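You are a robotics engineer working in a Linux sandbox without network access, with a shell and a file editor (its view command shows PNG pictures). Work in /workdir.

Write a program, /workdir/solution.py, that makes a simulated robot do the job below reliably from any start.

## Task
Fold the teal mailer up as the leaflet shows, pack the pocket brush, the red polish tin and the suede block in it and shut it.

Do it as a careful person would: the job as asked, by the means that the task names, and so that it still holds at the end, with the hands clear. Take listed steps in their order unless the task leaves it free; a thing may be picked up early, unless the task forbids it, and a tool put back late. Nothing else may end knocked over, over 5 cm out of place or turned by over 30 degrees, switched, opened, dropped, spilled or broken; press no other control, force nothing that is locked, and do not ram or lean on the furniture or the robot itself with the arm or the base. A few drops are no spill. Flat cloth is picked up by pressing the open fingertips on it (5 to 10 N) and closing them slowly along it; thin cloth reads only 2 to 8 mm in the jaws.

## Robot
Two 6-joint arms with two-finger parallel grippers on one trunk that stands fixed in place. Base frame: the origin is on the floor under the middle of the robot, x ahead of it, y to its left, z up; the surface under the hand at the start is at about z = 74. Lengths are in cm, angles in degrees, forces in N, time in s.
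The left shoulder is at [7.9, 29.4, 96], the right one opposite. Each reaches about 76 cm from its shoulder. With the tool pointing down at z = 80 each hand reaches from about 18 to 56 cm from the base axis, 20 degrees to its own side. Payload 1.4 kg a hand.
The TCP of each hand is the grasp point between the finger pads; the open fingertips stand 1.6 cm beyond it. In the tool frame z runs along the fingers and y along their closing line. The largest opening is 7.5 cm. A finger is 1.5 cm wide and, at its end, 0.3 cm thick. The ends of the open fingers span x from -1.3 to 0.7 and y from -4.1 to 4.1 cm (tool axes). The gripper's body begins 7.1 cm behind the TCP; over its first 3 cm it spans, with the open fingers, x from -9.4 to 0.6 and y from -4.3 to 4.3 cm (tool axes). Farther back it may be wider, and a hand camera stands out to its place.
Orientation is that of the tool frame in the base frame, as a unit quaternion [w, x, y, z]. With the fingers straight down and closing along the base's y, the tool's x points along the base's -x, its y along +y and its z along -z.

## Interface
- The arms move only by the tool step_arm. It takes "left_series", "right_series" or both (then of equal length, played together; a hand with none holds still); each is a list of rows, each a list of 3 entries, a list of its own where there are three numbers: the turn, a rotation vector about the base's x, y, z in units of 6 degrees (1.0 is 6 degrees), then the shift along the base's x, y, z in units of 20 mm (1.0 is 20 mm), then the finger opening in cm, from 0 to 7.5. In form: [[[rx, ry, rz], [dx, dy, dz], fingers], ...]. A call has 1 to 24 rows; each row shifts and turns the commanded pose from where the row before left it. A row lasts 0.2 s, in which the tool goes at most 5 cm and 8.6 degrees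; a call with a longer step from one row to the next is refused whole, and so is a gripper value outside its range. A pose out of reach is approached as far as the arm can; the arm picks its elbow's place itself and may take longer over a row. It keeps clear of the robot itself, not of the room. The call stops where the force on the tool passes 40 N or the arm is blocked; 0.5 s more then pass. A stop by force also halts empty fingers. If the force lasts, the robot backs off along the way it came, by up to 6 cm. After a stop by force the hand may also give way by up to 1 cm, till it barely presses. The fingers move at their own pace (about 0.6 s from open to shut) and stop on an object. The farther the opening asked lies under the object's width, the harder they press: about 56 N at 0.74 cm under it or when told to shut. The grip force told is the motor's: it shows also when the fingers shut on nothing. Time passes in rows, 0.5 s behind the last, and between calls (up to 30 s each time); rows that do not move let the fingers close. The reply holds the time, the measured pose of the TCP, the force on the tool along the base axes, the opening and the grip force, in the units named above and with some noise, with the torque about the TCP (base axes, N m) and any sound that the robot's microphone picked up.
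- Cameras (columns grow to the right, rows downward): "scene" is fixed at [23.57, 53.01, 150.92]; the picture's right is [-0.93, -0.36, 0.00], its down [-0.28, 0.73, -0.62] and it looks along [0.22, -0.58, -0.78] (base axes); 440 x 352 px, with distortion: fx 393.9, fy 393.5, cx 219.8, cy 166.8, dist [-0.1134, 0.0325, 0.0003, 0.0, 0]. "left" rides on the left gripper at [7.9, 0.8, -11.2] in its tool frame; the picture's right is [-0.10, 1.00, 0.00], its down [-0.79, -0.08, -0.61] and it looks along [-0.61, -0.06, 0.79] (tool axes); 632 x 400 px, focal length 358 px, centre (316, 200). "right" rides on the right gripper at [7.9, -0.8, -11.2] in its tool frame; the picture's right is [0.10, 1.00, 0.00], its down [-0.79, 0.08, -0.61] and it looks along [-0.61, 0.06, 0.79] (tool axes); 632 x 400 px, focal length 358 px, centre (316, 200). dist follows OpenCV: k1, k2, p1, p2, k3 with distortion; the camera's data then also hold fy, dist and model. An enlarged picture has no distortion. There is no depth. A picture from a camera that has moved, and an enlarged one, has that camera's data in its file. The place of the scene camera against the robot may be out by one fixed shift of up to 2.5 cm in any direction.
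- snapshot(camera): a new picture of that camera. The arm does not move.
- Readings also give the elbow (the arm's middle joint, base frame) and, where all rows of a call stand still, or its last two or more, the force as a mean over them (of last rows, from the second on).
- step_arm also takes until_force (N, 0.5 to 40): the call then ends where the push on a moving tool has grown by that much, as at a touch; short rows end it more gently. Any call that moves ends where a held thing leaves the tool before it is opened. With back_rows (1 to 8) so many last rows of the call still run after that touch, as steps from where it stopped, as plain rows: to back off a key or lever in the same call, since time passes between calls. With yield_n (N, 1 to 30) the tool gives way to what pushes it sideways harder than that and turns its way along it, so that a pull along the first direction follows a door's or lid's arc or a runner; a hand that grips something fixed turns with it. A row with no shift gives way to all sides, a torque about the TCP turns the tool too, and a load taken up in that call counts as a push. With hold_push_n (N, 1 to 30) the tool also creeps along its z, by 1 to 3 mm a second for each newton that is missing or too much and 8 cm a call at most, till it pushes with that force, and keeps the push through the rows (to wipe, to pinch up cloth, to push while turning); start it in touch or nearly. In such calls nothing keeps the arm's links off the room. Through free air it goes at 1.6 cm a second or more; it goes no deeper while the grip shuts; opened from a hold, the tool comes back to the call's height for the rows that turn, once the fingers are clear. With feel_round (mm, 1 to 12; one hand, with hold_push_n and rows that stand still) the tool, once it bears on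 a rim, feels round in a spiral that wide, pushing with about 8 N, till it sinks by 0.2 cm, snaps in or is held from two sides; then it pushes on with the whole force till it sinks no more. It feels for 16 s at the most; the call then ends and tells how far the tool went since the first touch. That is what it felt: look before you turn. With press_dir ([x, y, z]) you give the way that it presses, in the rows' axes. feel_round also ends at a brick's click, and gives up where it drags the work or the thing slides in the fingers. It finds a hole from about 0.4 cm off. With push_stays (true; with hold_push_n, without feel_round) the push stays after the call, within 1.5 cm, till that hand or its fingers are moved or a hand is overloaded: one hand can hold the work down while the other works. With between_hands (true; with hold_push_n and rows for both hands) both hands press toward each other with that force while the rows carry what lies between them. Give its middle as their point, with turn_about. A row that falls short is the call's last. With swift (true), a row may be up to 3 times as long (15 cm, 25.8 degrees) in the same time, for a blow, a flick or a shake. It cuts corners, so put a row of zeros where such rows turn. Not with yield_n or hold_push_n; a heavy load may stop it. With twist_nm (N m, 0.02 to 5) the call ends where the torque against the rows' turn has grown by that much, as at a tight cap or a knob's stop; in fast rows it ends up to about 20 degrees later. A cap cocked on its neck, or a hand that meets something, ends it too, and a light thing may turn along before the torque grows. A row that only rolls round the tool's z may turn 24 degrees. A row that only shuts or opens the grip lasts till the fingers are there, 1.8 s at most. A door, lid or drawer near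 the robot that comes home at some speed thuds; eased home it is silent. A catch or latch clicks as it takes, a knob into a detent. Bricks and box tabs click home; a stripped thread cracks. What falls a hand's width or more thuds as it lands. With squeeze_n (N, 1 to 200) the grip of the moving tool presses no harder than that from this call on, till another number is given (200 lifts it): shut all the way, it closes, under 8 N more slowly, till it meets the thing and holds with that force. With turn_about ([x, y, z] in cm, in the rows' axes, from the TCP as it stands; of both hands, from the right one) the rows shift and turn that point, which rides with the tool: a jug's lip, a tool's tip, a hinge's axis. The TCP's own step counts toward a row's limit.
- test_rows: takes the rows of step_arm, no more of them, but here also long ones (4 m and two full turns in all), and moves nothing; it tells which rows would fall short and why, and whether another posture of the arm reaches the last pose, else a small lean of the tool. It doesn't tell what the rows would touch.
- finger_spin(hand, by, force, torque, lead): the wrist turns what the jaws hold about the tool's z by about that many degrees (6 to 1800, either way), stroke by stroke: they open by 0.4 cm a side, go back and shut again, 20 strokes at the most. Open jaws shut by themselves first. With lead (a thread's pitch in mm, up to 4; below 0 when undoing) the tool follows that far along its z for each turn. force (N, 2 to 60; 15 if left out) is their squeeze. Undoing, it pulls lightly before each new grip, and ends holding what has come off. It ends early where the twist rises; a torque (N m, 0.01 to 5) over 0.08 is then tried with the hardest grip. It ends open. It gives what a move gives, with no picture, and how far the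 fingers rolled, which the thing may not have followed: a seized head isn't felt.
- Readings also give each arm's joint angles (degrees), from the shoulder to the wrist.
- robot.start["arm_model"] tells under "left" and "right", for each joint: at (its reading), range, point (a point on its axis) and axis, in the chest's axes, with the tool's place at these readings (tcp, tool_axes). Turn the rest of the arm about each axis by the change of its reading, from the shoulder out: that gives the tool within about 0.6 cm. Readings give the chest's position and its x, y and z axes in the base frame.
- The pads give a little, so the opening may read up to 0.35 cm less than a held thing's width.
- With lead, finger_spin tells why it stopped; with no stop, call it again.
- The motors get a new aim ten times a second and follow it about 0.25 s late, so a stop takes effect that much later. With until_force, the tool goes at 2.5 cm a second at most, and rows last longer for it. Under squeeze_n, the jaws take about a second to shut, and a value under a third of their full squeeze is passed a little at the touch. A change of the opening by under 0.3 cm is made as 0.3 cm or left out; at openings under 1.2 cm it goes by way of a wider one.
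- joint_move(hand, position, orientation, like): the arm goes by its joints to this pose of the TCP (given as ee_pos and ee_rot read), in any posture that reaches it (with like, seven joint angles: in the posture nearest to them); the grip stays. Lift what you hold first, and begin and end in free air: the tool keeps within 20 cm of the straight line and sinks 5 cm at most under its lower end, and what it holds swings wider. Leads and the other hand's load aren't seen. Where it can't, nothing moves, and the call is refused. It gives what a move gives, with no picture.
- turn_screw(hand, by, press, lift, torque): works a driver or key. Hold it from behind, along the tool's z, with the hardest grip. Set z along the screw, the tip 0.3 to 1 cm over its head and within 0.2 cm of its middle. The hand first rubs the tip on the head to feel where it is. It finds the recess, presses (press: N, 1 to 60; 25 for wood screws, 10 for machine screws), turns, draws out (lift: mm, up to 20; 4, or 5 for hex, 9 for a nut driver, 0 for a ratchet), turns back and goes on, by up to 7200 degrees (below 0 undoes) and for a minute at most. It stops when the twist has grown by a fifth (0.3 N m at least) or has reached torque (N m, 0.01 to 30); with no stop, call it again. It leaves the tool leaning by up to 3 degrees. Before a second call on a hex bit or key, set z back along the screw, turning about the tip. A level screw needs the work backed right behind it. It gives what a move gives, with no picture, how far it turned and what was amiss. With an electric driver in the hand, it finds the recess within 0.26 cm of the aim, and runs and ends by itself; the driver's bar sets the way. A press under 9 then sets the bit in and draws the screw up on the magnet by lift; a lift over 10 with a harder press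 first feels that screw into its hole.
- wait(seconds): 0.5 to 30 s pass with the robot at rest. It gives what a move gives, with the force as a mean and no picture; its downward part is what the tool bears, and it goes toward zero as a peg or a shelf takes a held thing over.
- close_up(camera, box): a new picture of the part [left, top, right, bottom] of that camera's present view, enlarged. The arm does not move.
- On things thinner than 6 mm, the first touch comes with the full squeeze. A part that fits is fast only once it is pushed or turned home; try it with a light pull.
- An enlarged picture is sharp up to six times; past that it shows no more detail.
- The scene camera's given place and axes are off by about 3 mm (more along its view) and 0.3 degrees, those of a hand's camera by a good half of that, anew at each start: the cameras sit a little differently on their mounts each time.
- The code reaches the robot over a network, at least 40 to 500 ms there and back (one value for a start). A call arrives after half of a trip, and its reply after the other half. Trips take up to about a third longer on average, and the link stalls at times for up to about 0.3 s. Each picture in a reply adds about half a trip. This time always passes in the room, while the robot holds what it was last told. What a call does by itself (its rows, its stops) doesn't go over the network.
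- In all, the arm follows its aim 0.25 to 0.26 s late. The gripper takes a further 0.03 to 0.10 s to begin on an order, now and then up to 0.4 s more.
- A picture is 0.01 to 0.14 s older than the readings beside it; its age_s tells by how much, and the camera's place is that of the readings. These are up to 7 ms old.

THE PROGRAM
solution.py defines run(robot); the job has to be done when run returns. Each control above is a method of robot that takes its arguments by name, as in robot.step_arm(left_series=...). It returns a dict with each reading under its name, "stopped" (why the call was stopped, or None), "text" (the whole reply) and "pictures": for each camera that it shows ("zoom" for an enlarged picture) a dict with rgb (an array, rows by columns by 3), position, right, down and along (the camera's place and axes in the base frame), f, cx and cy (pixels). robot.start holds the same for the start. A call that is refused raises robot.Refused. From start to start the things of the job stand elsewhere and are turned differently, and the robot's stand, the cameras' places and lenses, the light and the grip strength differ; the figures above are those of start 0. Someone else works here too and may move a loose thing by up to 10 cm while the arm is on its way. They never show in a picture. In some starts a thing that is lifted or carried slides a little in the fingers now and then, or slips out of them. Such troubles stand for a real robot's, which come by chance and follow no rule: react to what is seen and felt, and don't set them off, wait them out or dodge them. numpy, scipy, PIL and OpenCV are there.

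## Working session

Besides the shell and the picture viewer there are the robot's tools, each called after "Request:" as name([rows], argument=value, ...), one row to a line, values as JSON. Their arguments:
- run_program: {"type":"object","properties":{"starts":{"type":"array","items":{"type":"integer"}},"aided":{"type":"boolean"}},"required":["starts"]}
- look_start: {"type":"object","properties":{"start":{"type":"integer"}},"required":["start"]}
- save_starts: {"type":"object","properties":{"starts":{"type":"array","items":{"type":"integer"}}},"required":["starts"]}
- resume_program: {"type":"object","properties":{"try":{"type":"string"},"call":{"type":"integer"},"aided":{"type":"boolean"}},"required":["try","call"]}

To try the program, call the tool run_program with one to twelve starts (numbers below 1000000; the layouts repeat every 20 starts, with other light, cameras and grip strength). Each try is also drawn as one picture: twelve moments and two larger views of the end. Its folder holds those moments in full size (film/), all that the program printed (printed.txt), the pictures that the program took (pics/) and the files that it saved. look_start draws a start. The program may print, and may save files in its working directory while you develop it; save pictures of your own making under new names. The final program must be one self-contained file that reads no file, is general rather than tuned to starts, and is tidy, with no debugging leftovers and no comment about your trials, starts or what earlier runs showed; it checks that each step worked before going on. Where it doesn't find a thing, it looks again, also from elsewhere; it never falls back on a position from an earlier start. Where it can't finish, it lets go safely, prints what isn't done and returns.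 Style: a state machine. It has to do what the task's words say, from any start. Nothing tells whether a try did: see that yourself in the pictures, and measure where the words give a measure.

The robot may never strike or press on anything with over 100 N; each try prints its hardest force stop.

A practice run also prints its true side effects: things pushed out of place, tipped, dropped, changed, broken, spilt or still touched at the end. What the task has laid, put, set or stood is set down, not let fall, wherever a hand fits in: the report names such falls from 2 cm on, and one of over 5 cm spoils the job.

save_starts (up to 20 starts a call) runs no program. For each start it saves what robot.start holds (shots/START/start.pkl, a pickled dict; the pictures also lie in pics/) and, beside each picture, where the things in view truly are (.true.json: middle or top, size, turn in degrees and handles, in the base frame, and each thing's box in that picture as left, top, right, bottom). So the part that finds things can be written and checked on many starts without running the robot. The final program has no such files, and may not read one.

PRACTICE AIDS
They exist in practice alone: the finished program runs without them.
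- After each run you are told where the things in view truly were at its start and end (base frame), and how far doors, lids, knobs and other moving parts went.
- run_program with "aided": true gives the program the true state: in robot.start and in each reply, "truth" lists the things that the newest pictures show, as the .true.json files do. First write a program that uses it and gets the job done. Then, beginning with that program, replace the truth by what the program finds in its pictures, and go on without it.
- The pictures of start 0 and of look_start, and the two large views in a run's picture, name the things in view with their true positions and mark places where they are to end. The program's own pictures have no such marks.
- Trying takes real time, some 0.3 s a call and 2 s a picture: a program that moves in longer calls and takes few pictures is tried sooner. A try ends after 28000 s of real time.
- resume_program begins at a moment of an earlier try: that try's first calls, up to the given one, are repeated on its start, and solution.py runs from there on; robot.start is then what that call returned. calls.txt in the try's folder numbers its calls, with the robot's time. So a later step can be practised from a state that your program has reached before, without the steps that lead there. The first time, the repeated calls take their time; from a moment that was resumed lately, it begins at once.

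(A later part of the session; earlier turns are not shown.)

```bash
cd /workdir; cat dev/skills.py dev/sk2.py
```

```text
def claw(A,h,hinge,out,length,cam,S=12,press=19,top=26,back=.9,tilt=0,share=.3,rows=4):
    hinge=V(*hinge); g=min(7.5,length+back+.7); a=hinge-out*back+(CARD+.6*abs(sin(tilt)))*Z; ax=np.cross(out,Z)
    T=turn(tilt*np.cross(Z,cam))@pointing(-Z,cam); sg=np.sign(T[:,1]@(-out))
    def P(th,g,dz=0): Q=turn(th*ax); return a+Q@out*g/2+dz*Z,Q@T
    h.finger=sg*g/2*share
    A.fly(h,(P(-1.3,g)[0]-8*T[:,2],T,g)); A.go(h,P(-1.3,g,.4),(*P(-1.3,g),g,-press*Z),pace=1.5)
    d=length+back
    w=h.line([A.W(*P(-1.3,d),d-.8,-press*Z)],.1); w+=[w[-1]]*3
    A.body.play({h:w},squeeze_n=S); g1=h.gap
    h.finger=sg*d/2
    A.go(h,*[(*P(th,d-.1),d-1,-press*Z) for th in np.linspace(-1.3,top,rows+1)[1:]],pace=1,squeeze_n=S); A.show('claw d%.2f %.2f %.2f'%(d,g1,h.gap))
    A.go(h,(*P(top,7.5),7.5,-3*Z),(*P(top*.8,7.5,1.5),7.5,0*Z),(P(0,7.5,1.5)[0]-7*T[:,2],T,7.5,0*Z),pace=1.5,squeeze_n=200); A.show('let go'); h.finger=0
def arc(hinge,out,up,r,t0,t1,T,M,radial=0,extra=0*Z,thick=.45,step=10):
    rad=lambda t: out*cos(t)+up*sin(t); f=lambda v,t: v(t) if callable(v) else v
    return [(V(*hinge)+rad(t)*f(r,t)+thick*rad(t-90),f(T,t),None,f(M,t)/f(r,t)*rad(t+90)-f(radial,t)*rad(t)+extra) for t in np.linspace(t0,t1,1+int(np.ceil(abs(t1-t0)/step)))[1:]]
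ramp=lambda x,y: lambda t: np.interp(t,x,y)
def carry(hinge,out,L,c,t0,t1,T,M,radial=0,step=10):
    dl=lambda t: max(0,90-t-np.degrees(np.arctan2(-T(t)[:,2]@out,-T(t)[2,2])))
    return [p for t in np.linspace(t0,t1,1+int(np.ceil(abs(t1-t0)/step)))[1:] for p in arc(hinge,out,Z,L-c*cos(dl(t)),t-1,t,T,M,radial,thick=.4+c*sin(dl(t)))]
TW=lean(-10,48,-X)
def lid_path(t0,t1,M):
    b=ramp([50,110],[10.2,6]); drop=ramp([50,110],[1.8,0]); o=[]
    for t in np.linspace(t0,t1,1+int(np.ceil(abs(t1-t0)/8)))[1:]:
        n=V(-sin(t),0,cos(t)); m=M(t) if callable(M) else M
        o.append((V(4.85+11.5*cos(t)+1.0*(t<90)+1.0*sin(t)*(t>=90),b(t),11.5*sin(t)-drop(t)-.4*min(0,cos(t))),TW,0,m/11.5*n-np.interp(t,[30,70],[.7,0])*Y*(m>0)))
    return o
def lid_up(A):
    L,R=A.L,A.R
    claw(A,R,(-4.85,-4,0),-X,5.16,-Y,tilt=25,top=28)
    hold(A,R,(-8.5,-4,0),lean(0,-25,-Y),press=4); A.show('pedal')
    z=low(TW)+.1
    A.fly(L,(V(17.4,16,5),TW,0)); A.go(L,((17.4,13,z),),((17.4,10.2,z),),pace=1); A.show('under',L)
    unhold(A,R,4); hold(A,R,(0,-4,0),lean(0,-30,-Y),press=18,g=4)
    for t0,t1 in ((10,40),(40,70),(70,105)):
        A.go(L,*lid_path(t0,t1,13),pace=1.5); A.show(t1,L)
    A.go(L,*lid_path(105,42,0),((14,19,9),)); unhold(A,R); A.show('free'); A.folds={'back':52}
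def back_over(A,top=150):
    L,R=A.L,A.R; A.fly(L,(V(14.5,17,8),TW,0)); A.touch=('lid','back','left wing','tuck'); A.go(L,*lid_path(35,40,0))
    for t0,t1 in ((40,105),(105,125),(125,top)):
        A.go(L,*lid_path(t0,t1,ramp([50,100],[0,12])),pace=1.5); A.show(t1,L)
    A.go(L,*lid_path(top,60,0),((11,17,12),),pace=2); A.show('free'); A.touch=(); A.folds['back']=80
TF=lambda t: lean(np.interp(t,[30,90],[-30,-10]),25,Y)
def front_up(A,top=95):
    L,R=A.L,A.R
    hold(A,R,(0,-4,0),lean(0,-30,-Y),press=18,g=4,against=-1*X)
    z=low(TF(0))+.05
    A.fly(L,(V(-13,8,6),TF(0),0)); A.go(L,((-11,6,z+.8),),((-11,6,z),),((-9.9,6,z),None,None,2*X),pace=.8); A.show('at edge',L)
    for t0,t1 in ((12,40),(40,70),(70,top)):
        A.go(L,*carry((-4.85,6,0),-X,5.16,.9,t0,t1,TF,11,radial=ramp([25,60],[3,.5])),pace=.8); A.show(t1,L)
    A.go(L,*carry((-4.85,6,0),-X,5.16,.9,top,35,TF,0,step=20),((-11,7,3.5),),pace=2); unhold(A,R); A.show('free'); A.folds['front']=50
def front_over(A,top=150):
    L,R=A.L,A.R
    hold(A,R,(0,-14.5,0),lean(0,-20,-Y),press=16,g=7.5,against=-1*X)
    A.touch=('front',); A.find()
    for t0,t1 in ((30,100),(100,130),(130,top)):
        A.go(L,*carry((-4.85,4,0),-X,5.16,1.5,t0,t1,TF,ramp([50,95],[0,11])),pace=.8); A.show(t1,L)
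    A.go(L,*carry((-4.85,4,0),-X,5.16,1.5,top,60,TF,0,step=20),((-10,7,6),),pace=1.5); A.show('free'); A.touch=(); A.folds['front']=80
def compliance(h):
    J=h.levers(h.q,h.finger); return J.T@(np.radians(J)/JOINT_STIFFNESS[:,None])
def spat(out,ln,cam): return pointing(-out*sin(ln)-Z*cos(ln),cam)
def sweep(A,h,hinge,out,up,angles,r,T,M,thick=.25,radial=0,step=8,tag='',adapt=.7,lim=(.4,2.2)):
    """tip on an arc; the moment is adapted to the lag after each leg"""
    k=1.; f=lambda v,t: v(t) if callable(v) else v
    for t0,t1 in zip(angles,angles[1:]):
        A.go(h,*arc(hinge,out,up,r,t0,t1,T,lambda t:k*f(M,t),radial,thick=thick,step=step),pace=1.5)
        n=A.M@(out*cos(t1+90)+up*sin(t1+90)); lag=(h.goal[0]-h.pose[0])@n
        A.show('%s%d k%.2f lag%.1f'%(tag,t1,k,lag),h)
        if f(M,t1): k=np.clip(k+adapt*lag/(n@compliance(h)@n)*f(r,t1)/f(M,t1),*lim)
SPOTS=[(0,0),(0,5),(7.5,0),(7.5,6),(-7.5,3),(-7.5,6.5),(7,10),(-7,10),(0,10.7),(0,16.2),(13,0),(13,6),(15.5,9),(18,4)]
SPOTS=[V(a,b*k,0) for a,b in SPOTS for k in ((1,-1) if b else (1,))]
def presses(A,h,poses):
    card=(A.card()-A.o)@A.M; out=[]
    for p,ro,ln in itertools.product(SPOTS,range(0,360,45),(18,36)):
        if abs(p[0])<4 and abs(p[1])<8: continue
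        cam=V(cos(ro),sin(ro),0); T=spat(cam,ln,cam); p=p+(CARD+low(T))*Z; S=[(o+M@p,M@T) for o,M in poses]
        if any(P[0]<29 or unit(shoulder(h.side)-P)@R[:,0]<-.1 for P,R in S): continue
        qs=[h.joints_for(*st,6) for st in S+[(P-7*R[:,2],R) for P,R in (S[0],S[-1])]]
        if any(q is None or joint_room(q)<6 for q in qs): continue
        B=[arm_balls(h,q,0) for q in qs[:len(S)]]
        if min(map(room_to_stand,B))>2 and min(room_between(b,o+card@M.T) for b,(o,M) in zip(B,poses))>.8: out.append((p,T,B,ln,ro))
    return out
def turn_to(A,goal,head,press=16):
    for attempt in range(4):
        tw=wrapped(head-bearing(A.M[:,0])); d=np.r_[goal,74]-A.o; t0=time.time()
        if abs(tw)<5 and np.linalg.norm(d)<1.5: return
        tw=tw*1.1+np.clip(tw,-3,3)
        for share in (1,.6,.3):
            at=lambda s:(A.o+d*s*share,turn(tw*s*share*Z)@A.M)
            pairs=sorted(itertools.product(*[presses(A,h,[at(s) for s in np.linspace(0,1,4)]) for h in (A.L,A.R)]),key=lambda e:-min(np.linalg.norm(e[0][0]-e[1][0]),24)+(e[0][3]+e[1][3])/12)
            pair=next((e for e in pairs if np.linalg.norm(e[0][0]-e[1][0])>12 and all(room_between(*bb)>3 for bb in zip(e[0][2],e[1][2]))),None)
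            if pair: break
        dt=time.time()-t0; park(A,A.R)
        for h,(p,T,*_) in zip((A.L,A.R),pair): h.finger=0; A.fly(h,(p-7*T[:,2],T,0))
        n=int(max(abs(tw)/4,np.linalg.norm(d))*share)+2; W={}
        for h,(p,T,*_) in zip((A.L,A.R),pair): W[h]=h.line([A.W(p+.5*Z,T)],2)
        A.body.play(W)
        for h,(p,T,*_) in zip((A.L,A.R),pair):
            S=[(o+M@p,M@T) for o,M in map(at,np.linspace(0,1,n+1))]; F=[-press*Z+.33*press*(b[0]-a[0])/max(.2,np.linalg.norm(b[0]-a[0])) for a,b in zip(S,S[1:])]
            W[h]=[(h.joints_for(*S[0]),0,-press*k*Z) for k in (.3,.6,1,1)]+[(h.joints_for(*st),0,f) for st,f in zip(S,F[:1]+F)]+[(h.joints_for(*S[-1]),0,-press*k*Z) for k in (1,.5,0)]
        A.body.play(W)
        if DRY[0]: A.o,A.M=at(1)
        A.body.play({h:h.line([(h.goal[0]+Z,None,None,None),(h.goal[0]+Z-6*h.goal[1][:,2],None,None,None)],2) for h in W}); A.find()
        A.show('%.1fs %s %s turned to %s %.0f'%(dt,share,[(*e[0][:2].tolist(),*e[3:]) for e in pair],A.o[:2],bearing(A.M[:,0])))
def under(A,h,hinge,out,L,T,deep=.9):
    hinge=V(*hinge); p=hinge+out*(L+1.3)
    A.fly(h,(p+2*Z-5*T[:,2],T,0)); A.go(h,(p+1.2*Z,),(p-.05*Z,),pace=1); A.go(h,(hinge+out*(L-deep)-.05*Z,),pace=.6); A.show('under',h)
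def see_saw(A,s,top=48):
    L,R=A.H[s],A.H[-s]; T=spat(-X,55,s*Y); H=(4.85,-2.5*s,.1)
    hold(A,L,(7,0,0),spat(X,40,s*Y),press=14)
    under(A,R,(-4.85,-2.5*s,0),-X,5.16,T,deep=.7); A.touch=tuple(PANELS)
    sweep(A,R,H,-X,Z,[0,15,30,top],ramp([0,15],[14.1,13.8]),T,ramp([0,15,30],[4,20,12]),adapt=.4)
    A.go(R,*arc(H,-X,Z,13.9,top,10,T,0,step=15),((-12,-2.5*s,2.5),),pace=2); unhold(A,L); A.show('free'); A.touch=()
def back_wall(A,s,top=141):
    L,R=A.H[s],A.H[-s]; T=spat(X,55,s*Y); Th=spat(-X,58,s*Y)
    park(A,L); A.fly(R,(V(-3.8,0,4)-6*Th[:,2],Th,0)); A.go(R,((-3.3,0,4),),((-3.8,0,.7),),pace=1); A.go(R,((-3.8,0,.45),None,None,-10*Z)); A.show('hold',R)
    A.touch=('lid','back','tuck','left wing','right wing'); A.find()
    A.fly(L,((26,0,3),T,0)); A.go(L,((21.5,0,2),))
    r=ramp([0,50,100],[17,17,10]); H=(4.85,0,.1)
    sweep(A,L,H,X,Z,[10,30,50,75,100,125,top],r,T,ramp([15,40],[0,11]),adapt=.3)
    A.go(L,*arc(H,X,Z,10,top,55,T,0,step=20),pace=3); unhold(A,R); A.show('free'); A.touch=(); A.folds['back']=73
def front_wall(A,s,top=138):
    L,R=A.H[s],A.H[-s]; T=spat(-X,55,s*Y); H=(-4.85,-2.5*s,.1)
    hold(A,L,(1.5,-s,0),lean(-3,22*s,s*Y),press=15)
    under(A,R,H,-X,5.16,T,deep=.7); A.touch=('front',)
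    sweep(A,R,H,-X,Z,[3,25,50,80,110,top],ramp([0,50],[4.3,4.]),T,11)
    A.go(R,*arc(H,-X,Z,4.3,top,60,T,0,step=20),((-10,-2.5*s,6),),pace=2); unhold(A,L); A.show('free'); A.touch=(); A.folds['front']=73
def walls(A,s=-1):
    L,R=A.H[s],A.H[-s]
    turn_to(A,[35.5,-4*s],92*s)
    park(A,L); claw(A,R,(-4.85,-2.5*s,0),-X,5.16,s*Y,tilt=0,top=25); A.find()
    see_saw(A,s); A.find()
    back_wall(A,s); A.find(); front_wall(A,s); A.find()
    park(A,R); swivel(A,L,s,[38,0],0)

def swivel(A,h,s,goal,head):
    T=lean(-6,20*s,s*Y); p=V(-5.6,-3.8*s,2.6); h.finger=0
    A.fly(h,(p-7*T[:,2],T,4.5)); A.go(h,(p,)); A.body.play({h:h.stay(5,0)},squeeze_n=20); A.show('pinched',h)
    tw=wrapped(head-bearing(A.M[:,0])); d=np.r_[goal,74]-A.o
    A.body.play({h:h.line([(A.o+d*k+turn(tw*k*Z)@A.M@p,turn(tw*k*Z)@A.M@T,None,None) for k in np.linspace(0,1,7)[1:]],2,7.5)},squeeze_n=20); A.show('swung',h)
    if DRY[0]: A.o=np.r_[goal,74.]; A.M=turn(head*Z)
    A.body.play({h:h.stay(3,4)+h.line([(h.goal[0]-7*h.goal[1][:,2],None,4,None)],2)},squeeze_n=200); A.find(); A.show('at %s %.0f'%(A.o[:2],bearing(A.M[:,0])))
def hold_floor(A,s): hold(A,A.H[-s],(0,-4*s,0),spat(-s*Y,28,-s*Y),press=16)
def ear(A,s,wall,top=115):
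    h=A.H[s]; e=1 if wall=='back' else -1; w=A.folds[wall]=A.folds[wall] if DRY[0] else A.truth(wall+' wall'); along=V(e*cos(w),0,sin(w)); inward=V(-e*sin(w),0,cos(w))
    T=lean(-20 if e>0 else 0,55*s,-X); lead=1.5 if e>0 else 2.2
    H=V(4.85*e,7.84*s,.08)+2.1*along; p=H+3.4*s*Y-lead*inward; p[2]=max(p[2],.8); A.touch=(wall,part(s,wall+' ear'))
    A.fly(h,(p+4*s*Y+2*Z,T,0)); A.go(h,(p+2*s*Y,),(p,))
    sweep(A,h,H,s*Y,inward,[-10,45,90,top],3.3,T,ramp([0,15,40],[0,5,3]),thick=.55,step=14,adapt=.3)
    A.go(h,*arc(H,s*Y,inward,3.5,top,55,T,0,step=25),(H+7*s*Y+2*inward+2*Z,),pace=2); A.show('free'); A.touch=(); A.folds[part(s,wall+' ear')]=65
def claw(A,h,hinge,out,length,cam,S=9,press=20,top=35,back=.3,tilt=0,share=.3,rows=3):
    hinge=V(*hinge); g=min(7.5,length+back+.7); a=hinge-out*back+(CARD+.6*abs(sin(tilt)))*Z; ax=np.cross(out,Z)
    T=turn(tilt*np.cross(Z,cam))@pointing(-Z,cam); sg=np.sign(T[:,1]@(-out))
    def P(th,g,dz=0): Q=turn(th*ax); return a+Q@out*g/2+dz*Z,Q@T
    h.finger=sg*g/2*share
    A.fly(h,(P(-1.3,g)[0]-8*T[:,2],T,g)); A.go(h,P(-1.3,g,.4),(*P(-1.3,g),g,-press*Z),pace=1.5)
    d=length+back
    w=h.line([A.W(*P(-1.3,d),d-2,-press*Z)],.1); w+=[w[-1]]*3
    A.body.play({h:w},squeeze_n=S); A.show('claw d%.2f %.2f'%(d,h.gap))
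    h.finger=sg*d/2; ths=np.linspace(-1.3,top,rows+1)
    for t0,t1 in zip(ths,ths[1:]):
        A.go(h,*[(*P(th,d-.1),d-2,-press*Z) for th in ((t0+t1)/2,t1)],pace=1,squeeze_n=S); A.show('  %.0f g%.2f'%(t1,h.gap))
    A.go(h,(*P(top,7.5),7.5,-3*Z),(*P(top*.7,7.5,1.5),7.5,0*Z),(P(0,7.5,2)[0]-7*T[:,2],T,7.5,0*Z),pace=1.5,squeeze_n=200); A.show('let go'); h.finger=0
def side_wall(A,s):
    h=A.H[s]; T=spat(s*Y,55,-X); P=lambda b,z,a=0: V(a,b*s,z)
    under(A,h,(0,13.77*s,0),s*Y,5.05,T,deep=.7); A.touch=[n for n in PANELS if SIDE_NAME[s] in n and 'wing' not in n]
    A.go(h,(P(17.6,1.7),None,None,P(-1.5,1.5)),(P(16.8,2.6),None,None,P(-1.5,1.5)),pace=.7); A.show('lifted',h)
    A.go(h,(P(15.6,2.3),None,None,P(-2.5,1.)),(P(14.9,2.2),None,None,P(-2.5,1.5)),pace=.7); A.show('wedged',h)
    sweep(A,h,P(8.08,.1),s*Y,Z,[17,40,70,100],7.1,T,ramp([20,40,70,100],[14,10,10,14]),thick=0,adapt=.4)
    J=lean(-20,0,-X); k=np.sign(J[:,1]@P(-1,0)); h.finger=0
    tip=lambda b,z,g,T=J,F=P(0,0): (P(b,z,-.7)-k*g/2*T[:,1],T,g,F)
    A.go(h,tip(9.5,7.6,0,lean(-10,35*s,-X)),tip(10.8,8.5,0),tip(10.8,8.5,7.5),pace=1); A.show('jaws',h); h.finger=k*3.75
    for pts in (((8,8.8,P(-2,0)),(5.8,8.2,P(-2,-1))),((4.3,6.2,P(-1,-2)),),((4.5,4,P(0,-2.3)),),((5.1,2.4,P(1,-2)),)):
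        A.go(h,*[tip(b,z,7.5,F=F) for b,z,F in pts],pace=1); A.show(str(pts[-1][:2]),h)
    A.zoom((0,8*s,3),9); h.finger=0
    for g in (5,3,1.5,0):
        A.go(h,(P(7.85+g*.13,2.2,-.7),J,g,P(0,-2)),(None,),(None,),squeeze_n=20); A.show('gap %s'%g,h)
    A.zoom((0,8*s,3),9)
    A.go(h,(None,None,3,0*Z),(None,),(None,),squeeze_n=200); A.show('open',h)
    A.go(h,(P(7.85,2.2,-.7)-9*J[:,2],)); A.show('free'); A.touch=()
    A.folds.update({part(s,n):90 for n in ('outer','top','inner','front ear','back ear')})
def ears(A):
    for s in (1,-1):
        A.find(); hold_floor(A,s); ear(A,s,'front'); ear(A,s,'back'); 
        if s==1: unhold(A,A.H[-s]); park(A,A.H[-s])
```

```bash
cd /workdir; cat dev/sk3.py dev/sk4.py dev/old/x_harness.py
```

```text
def morph(x,Ts):
    def f(t):
        i=int(np.clip(np.searchsorted(x,t)-1,0,len(x)-2)); return turn(turn_between(Ts[i],Ts[i+1])*np.interp(t,x[i:i+2],[0,1]))@Ts[i]
    return f
def back_wall(A,s,mid=139,top=165):
    L,R=A.H[s],A.H[-s]; T=spat(X,55,s*Y); Th=spat(-X,60,s*Y)
    park(A,L); A.fly(R,(V(-3.8,0,4)-6*Th[:,2],Th,0)); A.go(R,((-3.3,0,4),),((-3.8,0,.7),),pace=1); A.go(R,((-3.8,0,.45),None,None,-10*Z)); A.show('hold',R)
    A.touch=('lid','back','tuck','left wing','right wing'); A.find()
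    A.fly(L,((26,0,3),T,0)); A.go(L,((21.5,0,2),))
    r=ramp([0,50,75,115],[17,17,12,4.5]); H=(4.85,0,.1)
    sweep(A,L,H,X,Z,[10,30,50,75,95,115,mid],r,T,ramp([15,40],[0,11]),adapt=.3,lim=(.8,2))
    A.go(L,(None,None,None,V(-1.5,0,-3.)))
    A.go(R,(None,None,None,0*Z),((-4.8,0,1.2),),(V(-4.8,0,1.2)-12*Th[:,2],)); A.show('holder out',L)
    for t0,t1 in ((mid,150),(150,158),(158,top)):
        A.go(L,*arc(H,X,Z,4.5,t0,t1,T,ramp([135,142,150,160],[12,18,50,90]),ramp([135,148,160],[1.2,3.5,4]),thick=.25,step=4),pace=1.5); A.show(t1,L)
    A.go(L,*arc(H,X,Z,4.4,top,150,T,0,step=20),*arc(H,X,Z,4.2,150,70,T,0,step=20),((10,0,5),),pace=2); A.show('free'); A.touch=(); A.folds.update({'back':95,'left back ear':-42,'right back ear':-42})
def on_front(w,r,b): return V(-4.85-r*cos(w),b,.08+r*sin(w))
def carry_to(A,h,p,T,goal,head,F=0*Z):
    tw=wrapped(head-bearing(A.M[:,0])); d=np.r_[goal,74]-A.o
    A.body.play({h:h.line([(A.o+d*k+turn(tw*k*Z)@A.M@p,turn(tw*k*Z)@A.M@T,None,F) for k in np.linspace(0,1,7)[1:]],2,7.5)}); A.show('swung',h)
    if DRY[0]: A.o=np.r_[goal,74.]; A.M=turn(head*Z)
    A.find(); A.show('at %s %.0f'%(A.o[:2],bearing(A.M[:,0])))
def raise_front(A,s):
    h=A.H[-s]; T=lambda w: spat(-X,90-w,s*Y); b=-3*s; n=V(sin(29),0,cos(29)); g=2.5; h.finger=0; A.touch=('front','left front ear','right front ear')
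    low_=lambda a,z: V(a,b,z)+g/2*n
    A.fly(h,(low_(-11.5,2)-4*T(29)[:,2],T(29),g)); A.go(h,(low_(-11.5,1.2),),(low_(-11.3,0.05),),pace=1); A.go(h,(low_(-8.9,.05),),pace=.6); A.show('under',h)
    A.go(h,(on_front(20,3.8,b)+.5*n,None,1.2),(on_front(29,3.7,b),None,0),(None,),(None,),(None,),squeeze_n=40); A.show('pinched',h)
    for w0,w1 in ((29,60),(60,103)):
        A.go(h,*[(on_front(w,3.7,b),T(w),None,-3*Z) for w in np.linspace(w0,w1,6)[1:]]); A.show(w1,h)
    A.go(h,(on_front(90,3.7,b),T(90),None,0*Z)); A.find()
    carry_to(A,h,on_front(90,3.7,b),T(90),[43,0],15*s)
    A.go(h,(on_front(70,3.7,b),T(70)),(on_front(60,3.7,b),T(60),3),(None,),(None,),(on_front(60,10,b),),squeeze_n=200); A.show('let go'); A.touch=(); A.folds['front']=52
def grip_pose(h,w=90): return on_front(w,1.1,5.6*h.side),turn((w-90)*Y)@lean(0,20*h.side,h.side*Y)
def tilt_front(A,h,w0,w1,F=12): A.go(h,*[(*grip_pose(h,w),None,-F*Z) for w in np.linspace(w0,w1,5)[1:]],(None,)); A.folds['front']=w1; A.show('front %d'%w1,h)
def grip(A,h,w=90):
    p,T=grip_pose(h,w); h.finger=0; A.touch=('front','left front ear','right front ear')
    A.fly(h,(p-8*T[:,2],T,4)); A.go(h,(p+.3*Z,))
    A.go(h,(p,None,2),(p,None,0),(None,),(None,),(None,),squeeze_n=25); A.show('pinched',h)
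def ungrip(A,h,w=90):
    p,T=grip_pose(h,w); A.go(h,(None,None,None,0*Z),(None,None,2),(p+.3*Z,None,3),(None,),(p-8*T[:,2],),squeeze_n=200); A.show('ungripped'); A.touch=()
def TT(s,al,la,ro): return turn(-al*Y)@lean(0,la*s,-X)@turn(s*ro*Z)
def blade(s,br,ln=45): o=V(cos(br),s*sin(br),0); return spat(o,ln,o)
def ear_stroke(A,s,wall,T,angles,M):
    h=A.H[s]; e=1 if wall=='back' else -1; inward=-e*X; H=V(4.85*e,7.84*s,1.6); t0,top=angles[0],angles[-1]
    at=lambda t,r: H+r*(s*Y*cos(t)+inward*sin(t))+.4*(s*Y*cos(t-90)+inward*sin(t-90)); A.touch=(wall,part(s,wall+' ear'))
    A.fly(h,(at(t0,3.3)+5*s*Y+3*Z,T(t0),0)); A.go(h,(at(t0,3.3),)); A.show('behind',h)
    sweep(A,h,H,s*Y,inward,angles,3.3,T,M,thick=.4,step=12,adapt=.3)
    t1=top*.5-15; A.go(h,*arc(H,s*Y,inward,3.3,top,t1,T,0,step=20),(at(t1,3.3)+3*s*Y+2*Z,),pace=2); A.show('free'); A.touch=(); A.folds[part(s,wall+' ear')]=top*.5
def ear(A,s,wall,top=155):
    if wall=='front': ear_stroke(A,s,wall,morph([-55,0,90,168],[blade(s,b) for b in (100,100,85,80)]),[-30,45,90,top],ramp([-10,10,40],[0,4,3.5]))
    else:
        ear_stroke(A,s,wall,lambda t:TT(s,0,55,0),[-80,0,50,105],ramp([-50,-20,40],[0,4,3.5]))
        ear_stroke(A,s,wall,lambda t:TT(s,30,47,90),[20,90,top],ramp([45,75],[0,3.5]))
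def wall_pose(h): return V(-.6,7.84*h.side,2.6),lean(-28,0,-X)
def grip_wall(A,h):
    p,T=wall_pose(h); h.finger=0; A.touch=[n for n in PANELS if SIDE_NAME[h.side] in n and 'wing' not in n]
    A.fly(h,(p-6*T[:,2],T,3.5)); A.go(h,(p,),(p,None,0),(None,),(None,),(None,),squeeze_n=20); A.show('wall pinched',h); A.touch=()
def ungrip_wall(A,h):
    p,T=wall_pose(h); A.go(h,(None,None,None,0*Z),(None,None,2.5),(None,),(None,),(p-7*T[:,2],),squeeze_n=200); A.show('ungripped')
def press(A,h,F=12): A.go(h,(None,None,None,-F*Z),(None,)); A.show('pressed',h)
def roll(A,s,first=True):
    h=A.H[s]; o=A.H[-s]; T=spat(s*Y,55,-X); P=lambda b,z,a=0: V(a,b*s,z)
    A.touch=[n for n in PANELS if 'wing' not in n and n!='lid']
    A.fly(h,(P(21,2,-1.5)-5*T[:,2],T,0)); A.go(h,(P(20.5,1.5,-1.5),),(P(20.2,.3,-1.5),),pace=1.5)
    p,G=grip_pose(o) if first else wall_pose(o); A.go(o,(None,None,None,0*Z),(p+(1.0 if first else .6)*Z,turn((3 if first else 4)*s*X)@G),(None,),pace=.3); A.show('box lifted',o)
    A.go(h,(P(17.9,.3,-1.5),),(P(17.6,1.7,-1),),pace=1); A.show('under',h)
    A.go(o,(p,G),(None,None,None,-12*Z),pace=.3); A.show('box down',o)
    if first: tilt_front(A,o,90,78)
    A.go(h,(P(16.8,2.6),None,None,P(-1.5,1.5)),(P(15.6,2.3),None,None,P(-2.5,1.)),(P(14.9,2.2),None,None,P(-2.5,1.5)),pace=.7); A.show('wedged',h)
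    sweep(A,h,P(8.08,.1),s*Y,Z,[17,40,70,90],7.1,T,ramp([20,40,70,100],[14,10,10,10]),thick=0,adapt=.4)
    if first: tilt_front(A,o,78,91)
    J=lean(-28,0,-X); k=np.sign(J[:,1]@P(-1,0)); h.finger=0
    tip=lambda b,z,g,T=J,F=P(0,0): (P(b,z,-.3)-k*g/2*T[:,1],T,g,F)
    A.go(h,tip(9.5,7.6,0,lean(-15,35*s,-X)),tip(10.8,8.5,0),tip(10.8,8.5,7.5),pace=1); A.show('jaws',h); h.finger=k*3.75
    for pts in (((8,8.8,P(-2,0)),(5.8,8.2,P(-2,-1))),((4.3,6.2,P(-1,-2)),),((4.5,4,P(0,-2.3)),),((5.1,2.4,P(1,-2)),)):
        A.go(h,*[tip(b,z,7.5,F=F) for b,z,F in pts],pace=1); A.show(str(pts[-1][:2]),h)
    h.finger=0
    A.go(h,(P(8.2,2,-.3),J,5,P(0,-1)),(None,),(P(7.2,1.6,-.3),J,2.6,P(0,0)),(None,),(None,),squeeze_n=10); A.show('gap',h)
    A.folds.update({part(s,n):90 for n in ('outer','top','inner','front ear','back ear')})
def lock(A,s):
    h=A.H[s]; P=lambda b,z,a=-.3: V(a,b*s,z)
    A.go(h,(P(7.6,2.2),None,1.2),(None,),(P(7.85,2.2),None,0),(None,),(None,),(None,),squeeze_n=8); A.show('squeezed',h)
    A.go(h,(P(7.85,1.8),None,0,-6*Z),(P(7.85,1.5),None,0,-8*Z),pace=.3,squeeze_n=8); A.show('dragged',h)
    for S in (14,22,35,56):
        A.go(h,(None,None,0),(None,),(None,),squeeze_n=S); A.show('S%d'%S,h)
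    A.go(h,(None,None,0,0*Z),(None,None,2.5),(None,),(None,),squeeze_n=200); A.show('open',h)
    A.go(h,(P(7.85,2.2)-9*(A.M.T@h.goal[1])[:,2],)); A.show('free'); A.touch=()
def erect_back(A,s,to=96):
    h=A.H[s]; T=TT(s,-6,52,0); A.touch=('back','lid',part(s,'wing'),part(s,'back ear'))
    A.fly(h,(V(7.5,13*s,6),T,0)); A.go(h,((7.2,5.5*s,3.6),))
    A.go(h,((4.85+.7+3.6*cos(to),5.5*s,3.6),None,None,-1.5*X),(None,),pace=.6); A.show('erect',h)
    A.go(h,((7.2,5.5*s,3.6),None,None,0*Z),((7.5,15*s,7),)); A.show('free'); A.touch=()
def lid_frame(L,BW=89):
    """hinge, direction up the lid, inward normal"""
    t=BW-90+L; return V(4.85+5.19*cos(BW),0,.08+5.19*sin(BW)),V(-sin(t),0,cos(t)),V(-cos(t),0,-sin(t))
def tuck_pose(s,L,phi,ln=75,r=1.9,b=4.6):
    H,u,n=lid_frame(L); d=u*cos(phi)+n*sin(phi)
    return H+9.39*u+r*d+b*s*Y,pointing(-s*Y*sin(ln)-d*cos(ln),-d)
def wing_pose(s,L,t,r,g,ln=65,uu=5.8,cam=1):
    H,u,n=lid_frame(L); p=H+uu*u+(7.25+r*cos(t))*s*Y+r*sin(t)*n
    return p-g/2*n,pointing(-s*Y*sin(ln)-u*cos(ln),-u*cam),g
def vee_pose(h,L,phi,r=3.5,r1=None,b=0):
    H,u,n=lid_frame(L); d=u*cos(phi)+n*sin(phi); apex=H+9.39*u+b*Y
    p1=apex-(r1 or r)*u-.1*n; p2=apex+r*d-.1*(n*cos(phi)-u*sin(phi)); c=unit(p1-p2); z=np.cross(Y,c)
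    return (p1+p2)/2,pointing(z if z[2]<0 else -z,h.side*Y),np.linalg.norm(p1-p2)
def lid_now(A): return 0 if DRY[0] else A.truth('lid')-A.truth('back wall')+89+0*89
def lid_frame(L,BW=89):
    t=BW-90+L; return V(4.85+5.19*cos(BW),0,.08+5.19*sin(BW)),V(-sin(t),0,cos(t)),V(-cos(t),0,-sin(t))
def wing(A,s,L=0,ln=52,uu=5.4,cam=-1,r=2.8,S=12):
    h=A.H[s]; H,u,n=lid_frame(L); A.touch=('lid','tuck',part(s,'wing')); g=3.3; k=np.sign(wing_pose(s,L,0,r,g,ln,uu,cam)[1][:,1]@n)
    P=lambda t,r=r,g=g: wing_pose(s,L,t,r,g,ln,uu,cam); F=lambda t,M=5: M/r*(n*cos(t)-s*Y*sin(t))
    p,T,_=P(-35); h.finger=k*g/2
    A.fly(h,(p+6*s*Y+2*Z,T,g)); A.go(h,(p,)); A.show('behind',h)
    for ts in ((-10,15,30,45),(60,75,90)):
        A.go(h,*[(*P(t),F(t)*(t>0)) for t in ts],pace=1); A.show(ts[-1],h)
    A.go(h,(P(90)[0]-2.3*s*Y,None,None,F(125)*.7),pace=.8); A.show('in',h); h.finger=0
    p=H+uu*u+4.7*s*Y
    A.go(h,*[(p+(gg/2-.3*(gg>0))*n,None,gg,0*Z) for gg in (2.6,1.9,1.2,0,0,0,0)],squeeze_n=S); A.show('shut',h); A.folds[part(s,'wing')]=170
def unwing(A,s,L=0):
    h=A.H[s]; H,u,n=lid_frame(L); p,T=A.at(h); p=(h.goal[0]-A.o)@A.M
    A.go(h,*[(p+gg/2*n*.8,None,gg) for gg in (1.3,2.5,3.7,5,6.2,6.2)],squeeze_n=200); A.show('open',h)
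    A.go(h,(p+2.5*n+9*s*Y+3*Z,)); A.show('free'); A.touch=(); A.folds[part(s,'wing')]=95
def tuck(A,s,L=0,top=120,ln=52):
    h=A.H[s]; H,u,n=lid_frame(L); C=H+9.39*u+3.5*s*Y; T=pointing(-s*Y*sin(ln)-Z*cos(ln),-Z); A.touch=('tuck','lid'); h.finger=0
    at=lambda t,r: C+r*(u*cos(t)+n*sin(t))
    A.fly(h,(at(-35,3.6)+7*s*Y+2*Z,T,0)); A.go(h,(at(-35,3.6),)); A.show('behind',h)
    sweep(A,h,C,u,n,[-20,30,60,90,top],3.5,T,ramp([-10,15],[0,8]),thick=.6,step=12,adapt=.3)
    A.go(h,*arc(C,u,n,3.7,top,40,T,0,step=20,thick=.6),(at(25,4)+7*s*Y+4*Z,),pace=2); A.show('free'); A.touch=(); A.folds['tuck']=top/2
def boxed(A):
    A.folds.update({'front':90,'back':88}); A.folds.update({part(k,n):90 for k in (1,-1) for n in ('outer','top','inner','front ear','back ear')})
    if DRY[0]: A.o=V(44,-1.5,74); A.M=np.eye(3)
def creep(A,h,hinge,out,up,t0,top,r,T,M,thick=.25,step=15,Mmax=30,radial=0):
    t=t0; f=lambda v,t: v(t) if callable(v) else v; k=0; tries=0
    while t<top-.1 and tries<25:
        t1=min(top,t+step); tries+=1
        A.go(h,*arc(hinge,out,up,r,t,t1,T,lambda t:f(M,t)+k,radial,thick=thick,step=8),pace=1.5)
        n=A.M@(out*cos(t1+90)+up*sin(t1+90)); lag=(h.goal[0]-h.pose[0])@n
        A.show('%d M%.0f lag%.1f'%(t1,f(M,t1)+k,lag),h)
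        k=np.clip(k+.7*lag/(n@compliance(h)@n)*f(r,t1),-f(M,t1)*.6,Mmax-f(M,t1))
        t=t1-max(0,np.degrees((lag-.3)/f(r,t1)))
def tuck(A,s,L=0,top=120,ln=52):
    h=A.H[s]; H,u,n=lid_frame(L); C=H+9.39*u+2.5*s*Y; T=pointing(-s*Y*sin(ln)-Z*cos(ln),-Z); A.touch=('tuck','lid'); h.finger=0
    at=lambda t,r: C+r*(u*cos(t)+n*sin(t))
    A.fly(h,(at(-35,3.6)+7*s*Y+2*Z,T,0)); A.go(h,(at(-35,3.6),)); A.show('behind',h)
    creep(A,h,C,u,n,-20,top,3.6,T,ramp([-10,15],[0,12]),thick=.5,step=18)
    A.go(h,*arc(C,u,n,3.7,top,40,T,0,step=20,thick=.6),(at(25,4)+7*s*Y+4*Z,),pace=2); A.show('free'); A.touch=(); A.folds['tuck']=top/2
def unwing(A,s,L=0):
    h=A.H[s]; H,u,n=lid_frame(L); p=(h.goal[0]-A.o)@A.M
    A.go(h,(None,None,None,0*Z),*[(p+gg/2*n*.8,None,gg) for gg in (1.3,2.5,3.7,5,6.2,6.2)],squeeze_n=200); A.show('open',h)
    A.go(h,(p+2.5*n+9*s*Y+3*Z,)); A.show('free'); A.touch=(); A.folds[part(s,'wing')]=95
def nod(A,s,L0,top=45,L1=20,ln=52,uu=5.4):
    h=A.H[s]; T=lambda L: wing_pose(s,L,0,0,0,ln,uu,-1)[1]
    def P(L,F): H,u,n=lid_frame(L); return H+uu*u+4.7*s*Y,turn(-.5*(L-L0)*Y)@T(L0),None,F
    for L in (12,20,30,top): A.go(h,P(L,-6*Z+1*lid_frame(L)[2]*(L<25) if L<25 else -2.5*Z),(None,)); A.show('nod %d'%L,h)
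    A.go(h,P(30,-2*Z),P(L1,0*Z)); A.show('back',h); A.folds['lid']=L1
def vee(h,p1,p2,b=0):
    c=unit(p1-p2); z=np.cross(Y,c); return (p1+p2)/2+b*Y,pointing((z if z[2]<0 else -z)*cos(20)-h.side*Y*sin(20),h.side*Y),min(7.5,np.linalg.norm(p1-p2))
def shut(A,h,L0,phi0):
    h.finger=0; A.touch=('lid','tuck','left wing','right wing')
    def on_lid(L,uu): H,u,n=lid_frame(L); return H+uu*u-.25*n
    H,u,n=lid_frame(L0); c=H+9.39*u+3.4*(u*cos(phi0)+n*sin(phi0)); end=V(-3.9,0,6.5)
    def key(k):
        p2=c+(end-c)*k; d=p2-H; D=np.linalg.norm(d); phi=np.degrees(np.arccos(np.clip((D*D-9.39**2-3.4**2)/(2*9.39*3.4),-1,1)))
        L=bearing([d[2],-d[0]])-bearing([9.39+3.4*cos(phi),3.4*sin(phi)])+1
        l=max(10,min(25,L+phi/2-90)); Hh,uu,nn=lid_frame(L); e=V(cos(l),0,sin(l)); g=min(7,((Hh-.25*nn-p2)@nn)/(e@nn)+1.2*(1-k)**2)
        return vee(h,p2+g*e,p2),L,phi
    (p,T,g),*_=key(0); A.fly(h,(p+3*Z,T,g)); A.go(h,(p+.5*Z,)); A.show('over',h)
    for ks in ((0,.12,.25),(.37,.5),(.62,.75),(.87,1,1)):
        A.go(h,*[(*key(k)[0],-2*Z*k**.5) for k in ks],pace=.7); A.show('k%.2f L%.0f phi%.0f g%.1f'%(ks[-1],*key(ks[-1])[1:],key(ks[-1])[0][2]),h)
    A.snap(h.name)
    for L in (66,73): A.go(h,vee(h,on_lid(L,6),end),(None,),pace=.5); A.show('in %d'%L,h)
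    p1=on_lid(73,6); e=V(cos(25),0,sin(-12)); A.go(h,vee(h,p1,p1-5*V(cos(5),0,sin(5))),(None,),(None,),vee(h,p1,p1-5*V(cos(8),0,-sin(8)))); A.show('opened',h)
    for L in (80,86,91): p1=on_lid(L,6.5); A.go(h,vee(h,p1,p1-5*V(cos(8),0,-sin(8))),(None,),pace=.5); A.show('down %d'%L,h)
    A.go(h,(None,None,None,-7*Z),(None,)); A.show('pressed',h)
    A.go(h,(None,None,None,0*Z),(V(-3,0,12),),pace=.7); A.show('free'); A.touch=()
import time, pickle, itertools
np.set_printoptions(precision=1,suppress=True,linewidth=170)
LOG=open('log.txt','w')
def log(*a): print(*a,file=LOG); LOG.flush()
def short(n): return ''.join(w[0] for w in n[12:].split()).upper()
CAL={0:{1:[0.44,0.11,0.39,-0.84,2.27,2.14,-0.24,-0.14,0.09,0.24,-0.41,-0.11,0.24,-0.05,-0.11,0.1,0.04,-0.01],-1:[0.01,0.16,1.02,1.3,-0.03,-0.48,0.96,-0.12,-0.09,-0.22,-0.69,0.,-0.5,-0.04,0.31,-0.07,-0.18,-0.11]},
9:{1:[1.14,0.38,-0.19,-3.57,3.73,-2.97,-1.53,-0.22,0.27,0.23,-0.63,-0.29,0.02,-0.06,0.25,0.09,-0.05,0.04],-1:[-0.03,0.14,0.2,3.68,0.87,3.11,1.42,-0.06,-0.3,0.07,-0.4,-0.01,-0.23,-0.11,0.32,-0.04,-0.22,-0.05]},
14:{1:[-0.02,-0.35,0.53,-1.19,0.27,1.32,-0.39,0.01,0.01,0.16,-0.1,0.01,0.13,0.01,-0.03,0.16,-0.11,-0.01],-1:[0.11,-0.3,0.56,2.39,0.18,0.77,1.15,-0.05,-0.15,-0.26,-0.04,0.03,-0.16,-0.1,0.21,0.09,-0.13,0.03]}}
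class Spy:
    def __init__(s,robot):
        s.robot=robot; s.start=robot.start; s.Refused=robot.Refused; s.T={}; s.n=0; s.upd(robot.start)
    def upd(s,r):
        for t in r.get('truth',[]): s.T[t['name']]=t
        s.now={t['name'] for t in r.get('truth',[])}; s.r=r
        odd=[k for k in r if not k.startswith(('left_','right_','chest','time','truth','text','pictures','stopped','left joints','right joints','arm_model'))]
        odd=[k for k in odd if 'so far' not in k]
        if odd and 'pictures' in r and not r['pictures']: log('NOTE',s.n,{k:r[k] for k in odd})
        if r.get('stopped'): log('STOP',s.n,r['stopped'])
    def __getattr__(s,k):
        def f(**kw):
            r=getattr(s.robot,k)(**kw); s.n+=1; s.upd(r); return r
        return f
def proj(c,P):
    d=np.atleast_2d(P)-c['position']; z=d@c['along']; x=d@c['right']/z; y=d@c['down']/z
    if c.get('dist') is not None:
        r=x*x+y*y; k=1+c['dist'][0]*r+c['dist'][1]*r*r; x,y=x*k,y*k
    return np.c_[c['cx']+c['f']*x,c['cy']+c.get('fy',c['f'])*y]
V=lambda *a: np.array(a,float)
TOLD={}; DRY=[False]; LAB=[None]
class Lab:
    def __init__(s,robot,start=9):
        LAB[0]=s; s.seen={}; s.folds={}; s.touch=(); s.worst={}; s.spy=Spy(robot); s.body=Body(s.spy); s.L,s.R=s.body.hands[1],s.body.hands[-1]; s.H=s.body.hands
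        for k,h in s.H.items(): e=np.array(CAL[start][k]); h.errors=np.r_[e[:12],e[15:]]; h.camera_shift=e[12:15]
        for k,h in s.H.items():
            if RESUMED: t=RESUMED[k]; h.told=(np.array(t[0]),np.array(t[1])); h.play=np.array(t[2]); h.aim=np.array(t[3]); h.opening=t[4]; h.push=np.array(t[5]); h.finger=t[6]
        if DRY[0]: s.o=V(41,-4.5,74); s.M=turn(-22*Z); return
        s.sc=s.spy.snapshot(camera='scene')['pictures']['scene']; s.find()
    def find(s):
        if DRY[0]: return
        m=s.spy.T['teal mailer']; s.o=np.r_[m['centre'][:2],74.]; s.M=turn((m['yaw']+90)*Z)
    def W(s,p,R=None,g=None,F=None): return (None if p is None else s.o+s.M@np.array(p,float),None if R is None else s.M@R,g,None if F is None else s.M@np.array(F,float))
    def go(s,h,*stops,pace=2.,**kw): return s.body.play({h:h.line([s.W(*t) for t in stops],pace)},**kw)
    def truth(s,n): return s.spy.T['teal mailer '+n]['now']
    def fly(s,h,stop): return travel(s,h,*s.W(*stop)[:3])
    def at(s,h): p,R=h.pose; return s.M.T@(p-s.o),s.M.T@R
    def tip(s,h): p,R=s.at(h); return p+h.finger*R[:,1]
    def state(s):
        T=s.spy.T; m=T.get('teal mailer'); o=''
        if m: o='M %s y%.0f t%s '%(s.M.T@(m['centre']-s.o),wrapped(m['yaw']+90-bearing(s.M[:,0])),m['tilt'])
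        return o+' '.join('%s=%.0f'%(short(n),t['now']) for n,t in sorted(T.items()) if 'now' in t and n in s.spy.now and abs(t['now']-s.seen.get(n,0))>1.5 and not s.seen.__setitem__(n,t['now']))
    def show(s,tag,*hs):
        if DRY[0]: log('%-14s'%tag,' '.join('%s %.1f'%e for e in s.worst.items())); s.worst={}; return
        o='%d %s'%(s.spy.n+RES0,tag)
        for h in hs: o+=' |%s e%s F%s g%.1f'%(h.name[0],(h.pose[0]-h.goal[0])@s.M,np.round(h.felt@s.M),h.gap)
        log(o.replace('  ',' ').replace('. ',' '),'|',s.state().replace('  ',' '))
    def zoom(s,p=(0,0,2),w=16):
        if DRY[0]: return
        P=s.o+s.M@p; u=proj(s.sc,P)[0]; w=max(37,w*s.sc['f']/np.linalg.norm(P-s.sc['position']))
        u=np.clip(u,[w,w*.8],[440-w,352-w*.8])
        s.spy.close_up(camera='scene',box=[int(u[0]-w),int(u[1]-w*.8),int(u[0]+w),int(u[1]+w*.8)])
    def snap(s,c): return None if DRY[0] else s.spy.snapshot(camera=c)['pictures'][c]
    def card(s,folds=None,skip=()):
        P=folded(CARD_PANEL,CARD_PLACE,s.folds if folds is None else folds); keep=(P[:,2]>.6)&~np.isin(CARD_PANEL,[list(PANELS).index(n) for n in skip])
        return s.o+P[keep]@s.M.T
_play=Body.play
def play(self,ways,**kw):
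    if not DRY[0]:
        r=_play(self,ways,**kw)
        TOLD[LAB[0].spy.n+RES0]={k:[np.asarray(v).tolist() for v in (*h.told,h.play,h.aim,h.opening,h.push,h.finger)] for k,h in self.hands.items()}; pickle.dump(TOLD,open('told.pkl','wb'))
        if r and 'meet' in r: raise Setback(r)
        return r
    A=LAB[0]; n=max(map(len,ways.values())); card=A.card(skip=A.touch)
    for i in range(n):
        S={h:arm_balls(h,*(ways[h][min(i,len(ways[h])-1)][:2] if h in ways else (h.aim,h.opening))) for h in self.hands.values()}
        c={'hands':room_between(*S.values())}
        for h in ways:
            q,g,F=ways[h][min(i,len(ways[h])-1)]; h.row(q,g,F); h.q=q; h.gap=g
            c.update(stand=room_to_stand(S[h]),table=room_to_table(S[h]),card=room_between(S[h],card),joint=joint_room(q),lead=-np.linalg.norm(h.order(q,F)[0]-h.order(q,0*Z)[0]))
        for k,v in c.items(): A.worst[k]=min(v,A.worst.get(k,99))
Body.play=play
def lean(a,b,cam): return pointing(-V(np.tan(np.radians(a)),np.tan(np.radians(b)),1),V(*cam))
def park(A,*hs):
    for h in hs: travel(A,h,V(32,34*h.side,94),pointing(-Z,-X),None)
def travel(A,h,place,R,g):
    o=A.H[-h.side]; other=arm_balls(o,o.aim,o.opening); card=A.card(); p0,R0=h.goal; best=None
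    shifts=[None]+[u*Z+w*h.side*Y for u,w in ((6,0),(0,9),(7,9),(14,0),(14,12))]
    for a,b in sorted(itertools.product(range(len(shifts)),repeat=2),key=sum):
        try: way=h.swing([(p+shifts[i],T,g,None) for p,T,i in ((p0,R0,a),(place,R,b)) if i]+[(place,R,g,None)])
        except Setback:
            if a==b==0: raise
            continue
        c=[]
        for q,op,_ in way:
            B=arm_balls(h,q,op); c.append(min(room_between(B,other)-1,room_between(B,card),room_to_stand(B),(B[:,2]-B[:,3]).min()-TABLE))
        cost=(np.maximum(0,2.5-np.array(c))**2).sum()+.02*len(way)
        if best is None or cost<best[0]: best=cost,way
        if min(c)>=min(2.5,c[-1]): break
    return A.body.play({h:best[1]})
def search(A,h,spots,keys,states,press=16,against=V(0,0,0),g=0,top=4):
    w=A.H[-h.side]; qs=[w.joints_for(*A.W(p,T)[:2]) for p,T,g_ in keys]
    assert all(q is not None for q in qs),qs
    work=np.vstack([arm_balls(w,q,k[2]) for q,k in zip(qs,keys)]); card=A.o+raised_card(states)@A.M.T; out=[]
    for sp in spots:
      for a,b in itertools.product(range(-45,46,15),repeat=2):
        for ro in range(0,360,30):
            T=lean(a,b,(cos(ro),sin(ro),0)); q=h.joints_for(*A.W(sp,T)[:2])
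            if g and abs(T[2,1])>.03: continue
            if q is None or joint_room(q)<12 or h.joints_for(*A.W(sp-9*T[:,2],T)[:2]) is None: continue
            lead=np.linalg.norm(arm_chain(h.side,q+h.levers(q)@(against-press*Z)/JOINT_STIFFNESS)[3]-arm_chain(h.side,q)[3])
            if lead>11: continue
            B=arm_balls(h,q,g)
            c=(room_between(B,work)-1.5,room_to_stand(B),room_to_table(B),room_between(B,card)+1)
            out.append((min(min(c),4)+.01*sum(np.minimum(c,6))-.01*np.hypot(a,b),sp,a,b,ro,np.array(c),round(lead,1)))
    for b in sorted(out,key=lambda e:-e[0])[:top]: log('   ',h.name,b[1:])
def low(T,g=0): return abs(T[2,0])*.6+abs(T[2,1])*(g/2+.25)
def hold(A,h,sp,T,press=16,against=V(0,0,0),g=0):
    sp=V(*sp)+(CARD+low(T,g))*Z; h.finger=0
    A.fly(h,(sp-10*T[:,2],T,g)); A.go(h,(sp+.5*Z,)); A.go(h,(sp,None,None,-press*Z),(None,None,None,against-press*Z),pace=.5); A.show('hold',h)
def unhold(A,h,back=10):
    p,R=h.goal; A.body.play({h:h.line([(None,None,None,0*Z),(p+1*Z,None,None,None),(p+Z-back*R[:,2],None,None,None)],2)})
def drag(A,h,goal,head,press=10):
    T=pointing(V(0,0,-1),V(0,h.side,0)); sp=V(0,10.7*h.side,0); h.finger=0
    A.fly(h,(sp+10*Z,T,7.5)); A.go(h,(sp+.4*Z,)); A.go(h,(sp,None,None,[0,0,-press]),pace=.3)
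    p,R=h.goal; tw=wrapped(head-bearing(A.M[:,0])); tw+=np.clip(tw,-3.5,3.5); d=np.r_[goal,74]+turn(head*Z)@sp-(A.o+A.M@sp)
    F=-press*Z+.4*press*unit(d)
    A.body.play({h:h.line([(None,None,None,F),(p+d,turn(tw*Z)@R,None,F),(None,None,None,-press*Z)],.8,4)})
    if DRY[0]: A.o=np.r_[goal,74.]; A.M=turn(head*Z)
    unhold(A,h); A.find(); A.show('dragged to %s %.0f'%(A.o[:2],bearing(A.M[:,0])))
def safely(f):
    def run(robot):
        try: f(robot)
        except Exception:
            import traceback; log(traceback.format_exc()[-700:])
    return run
```

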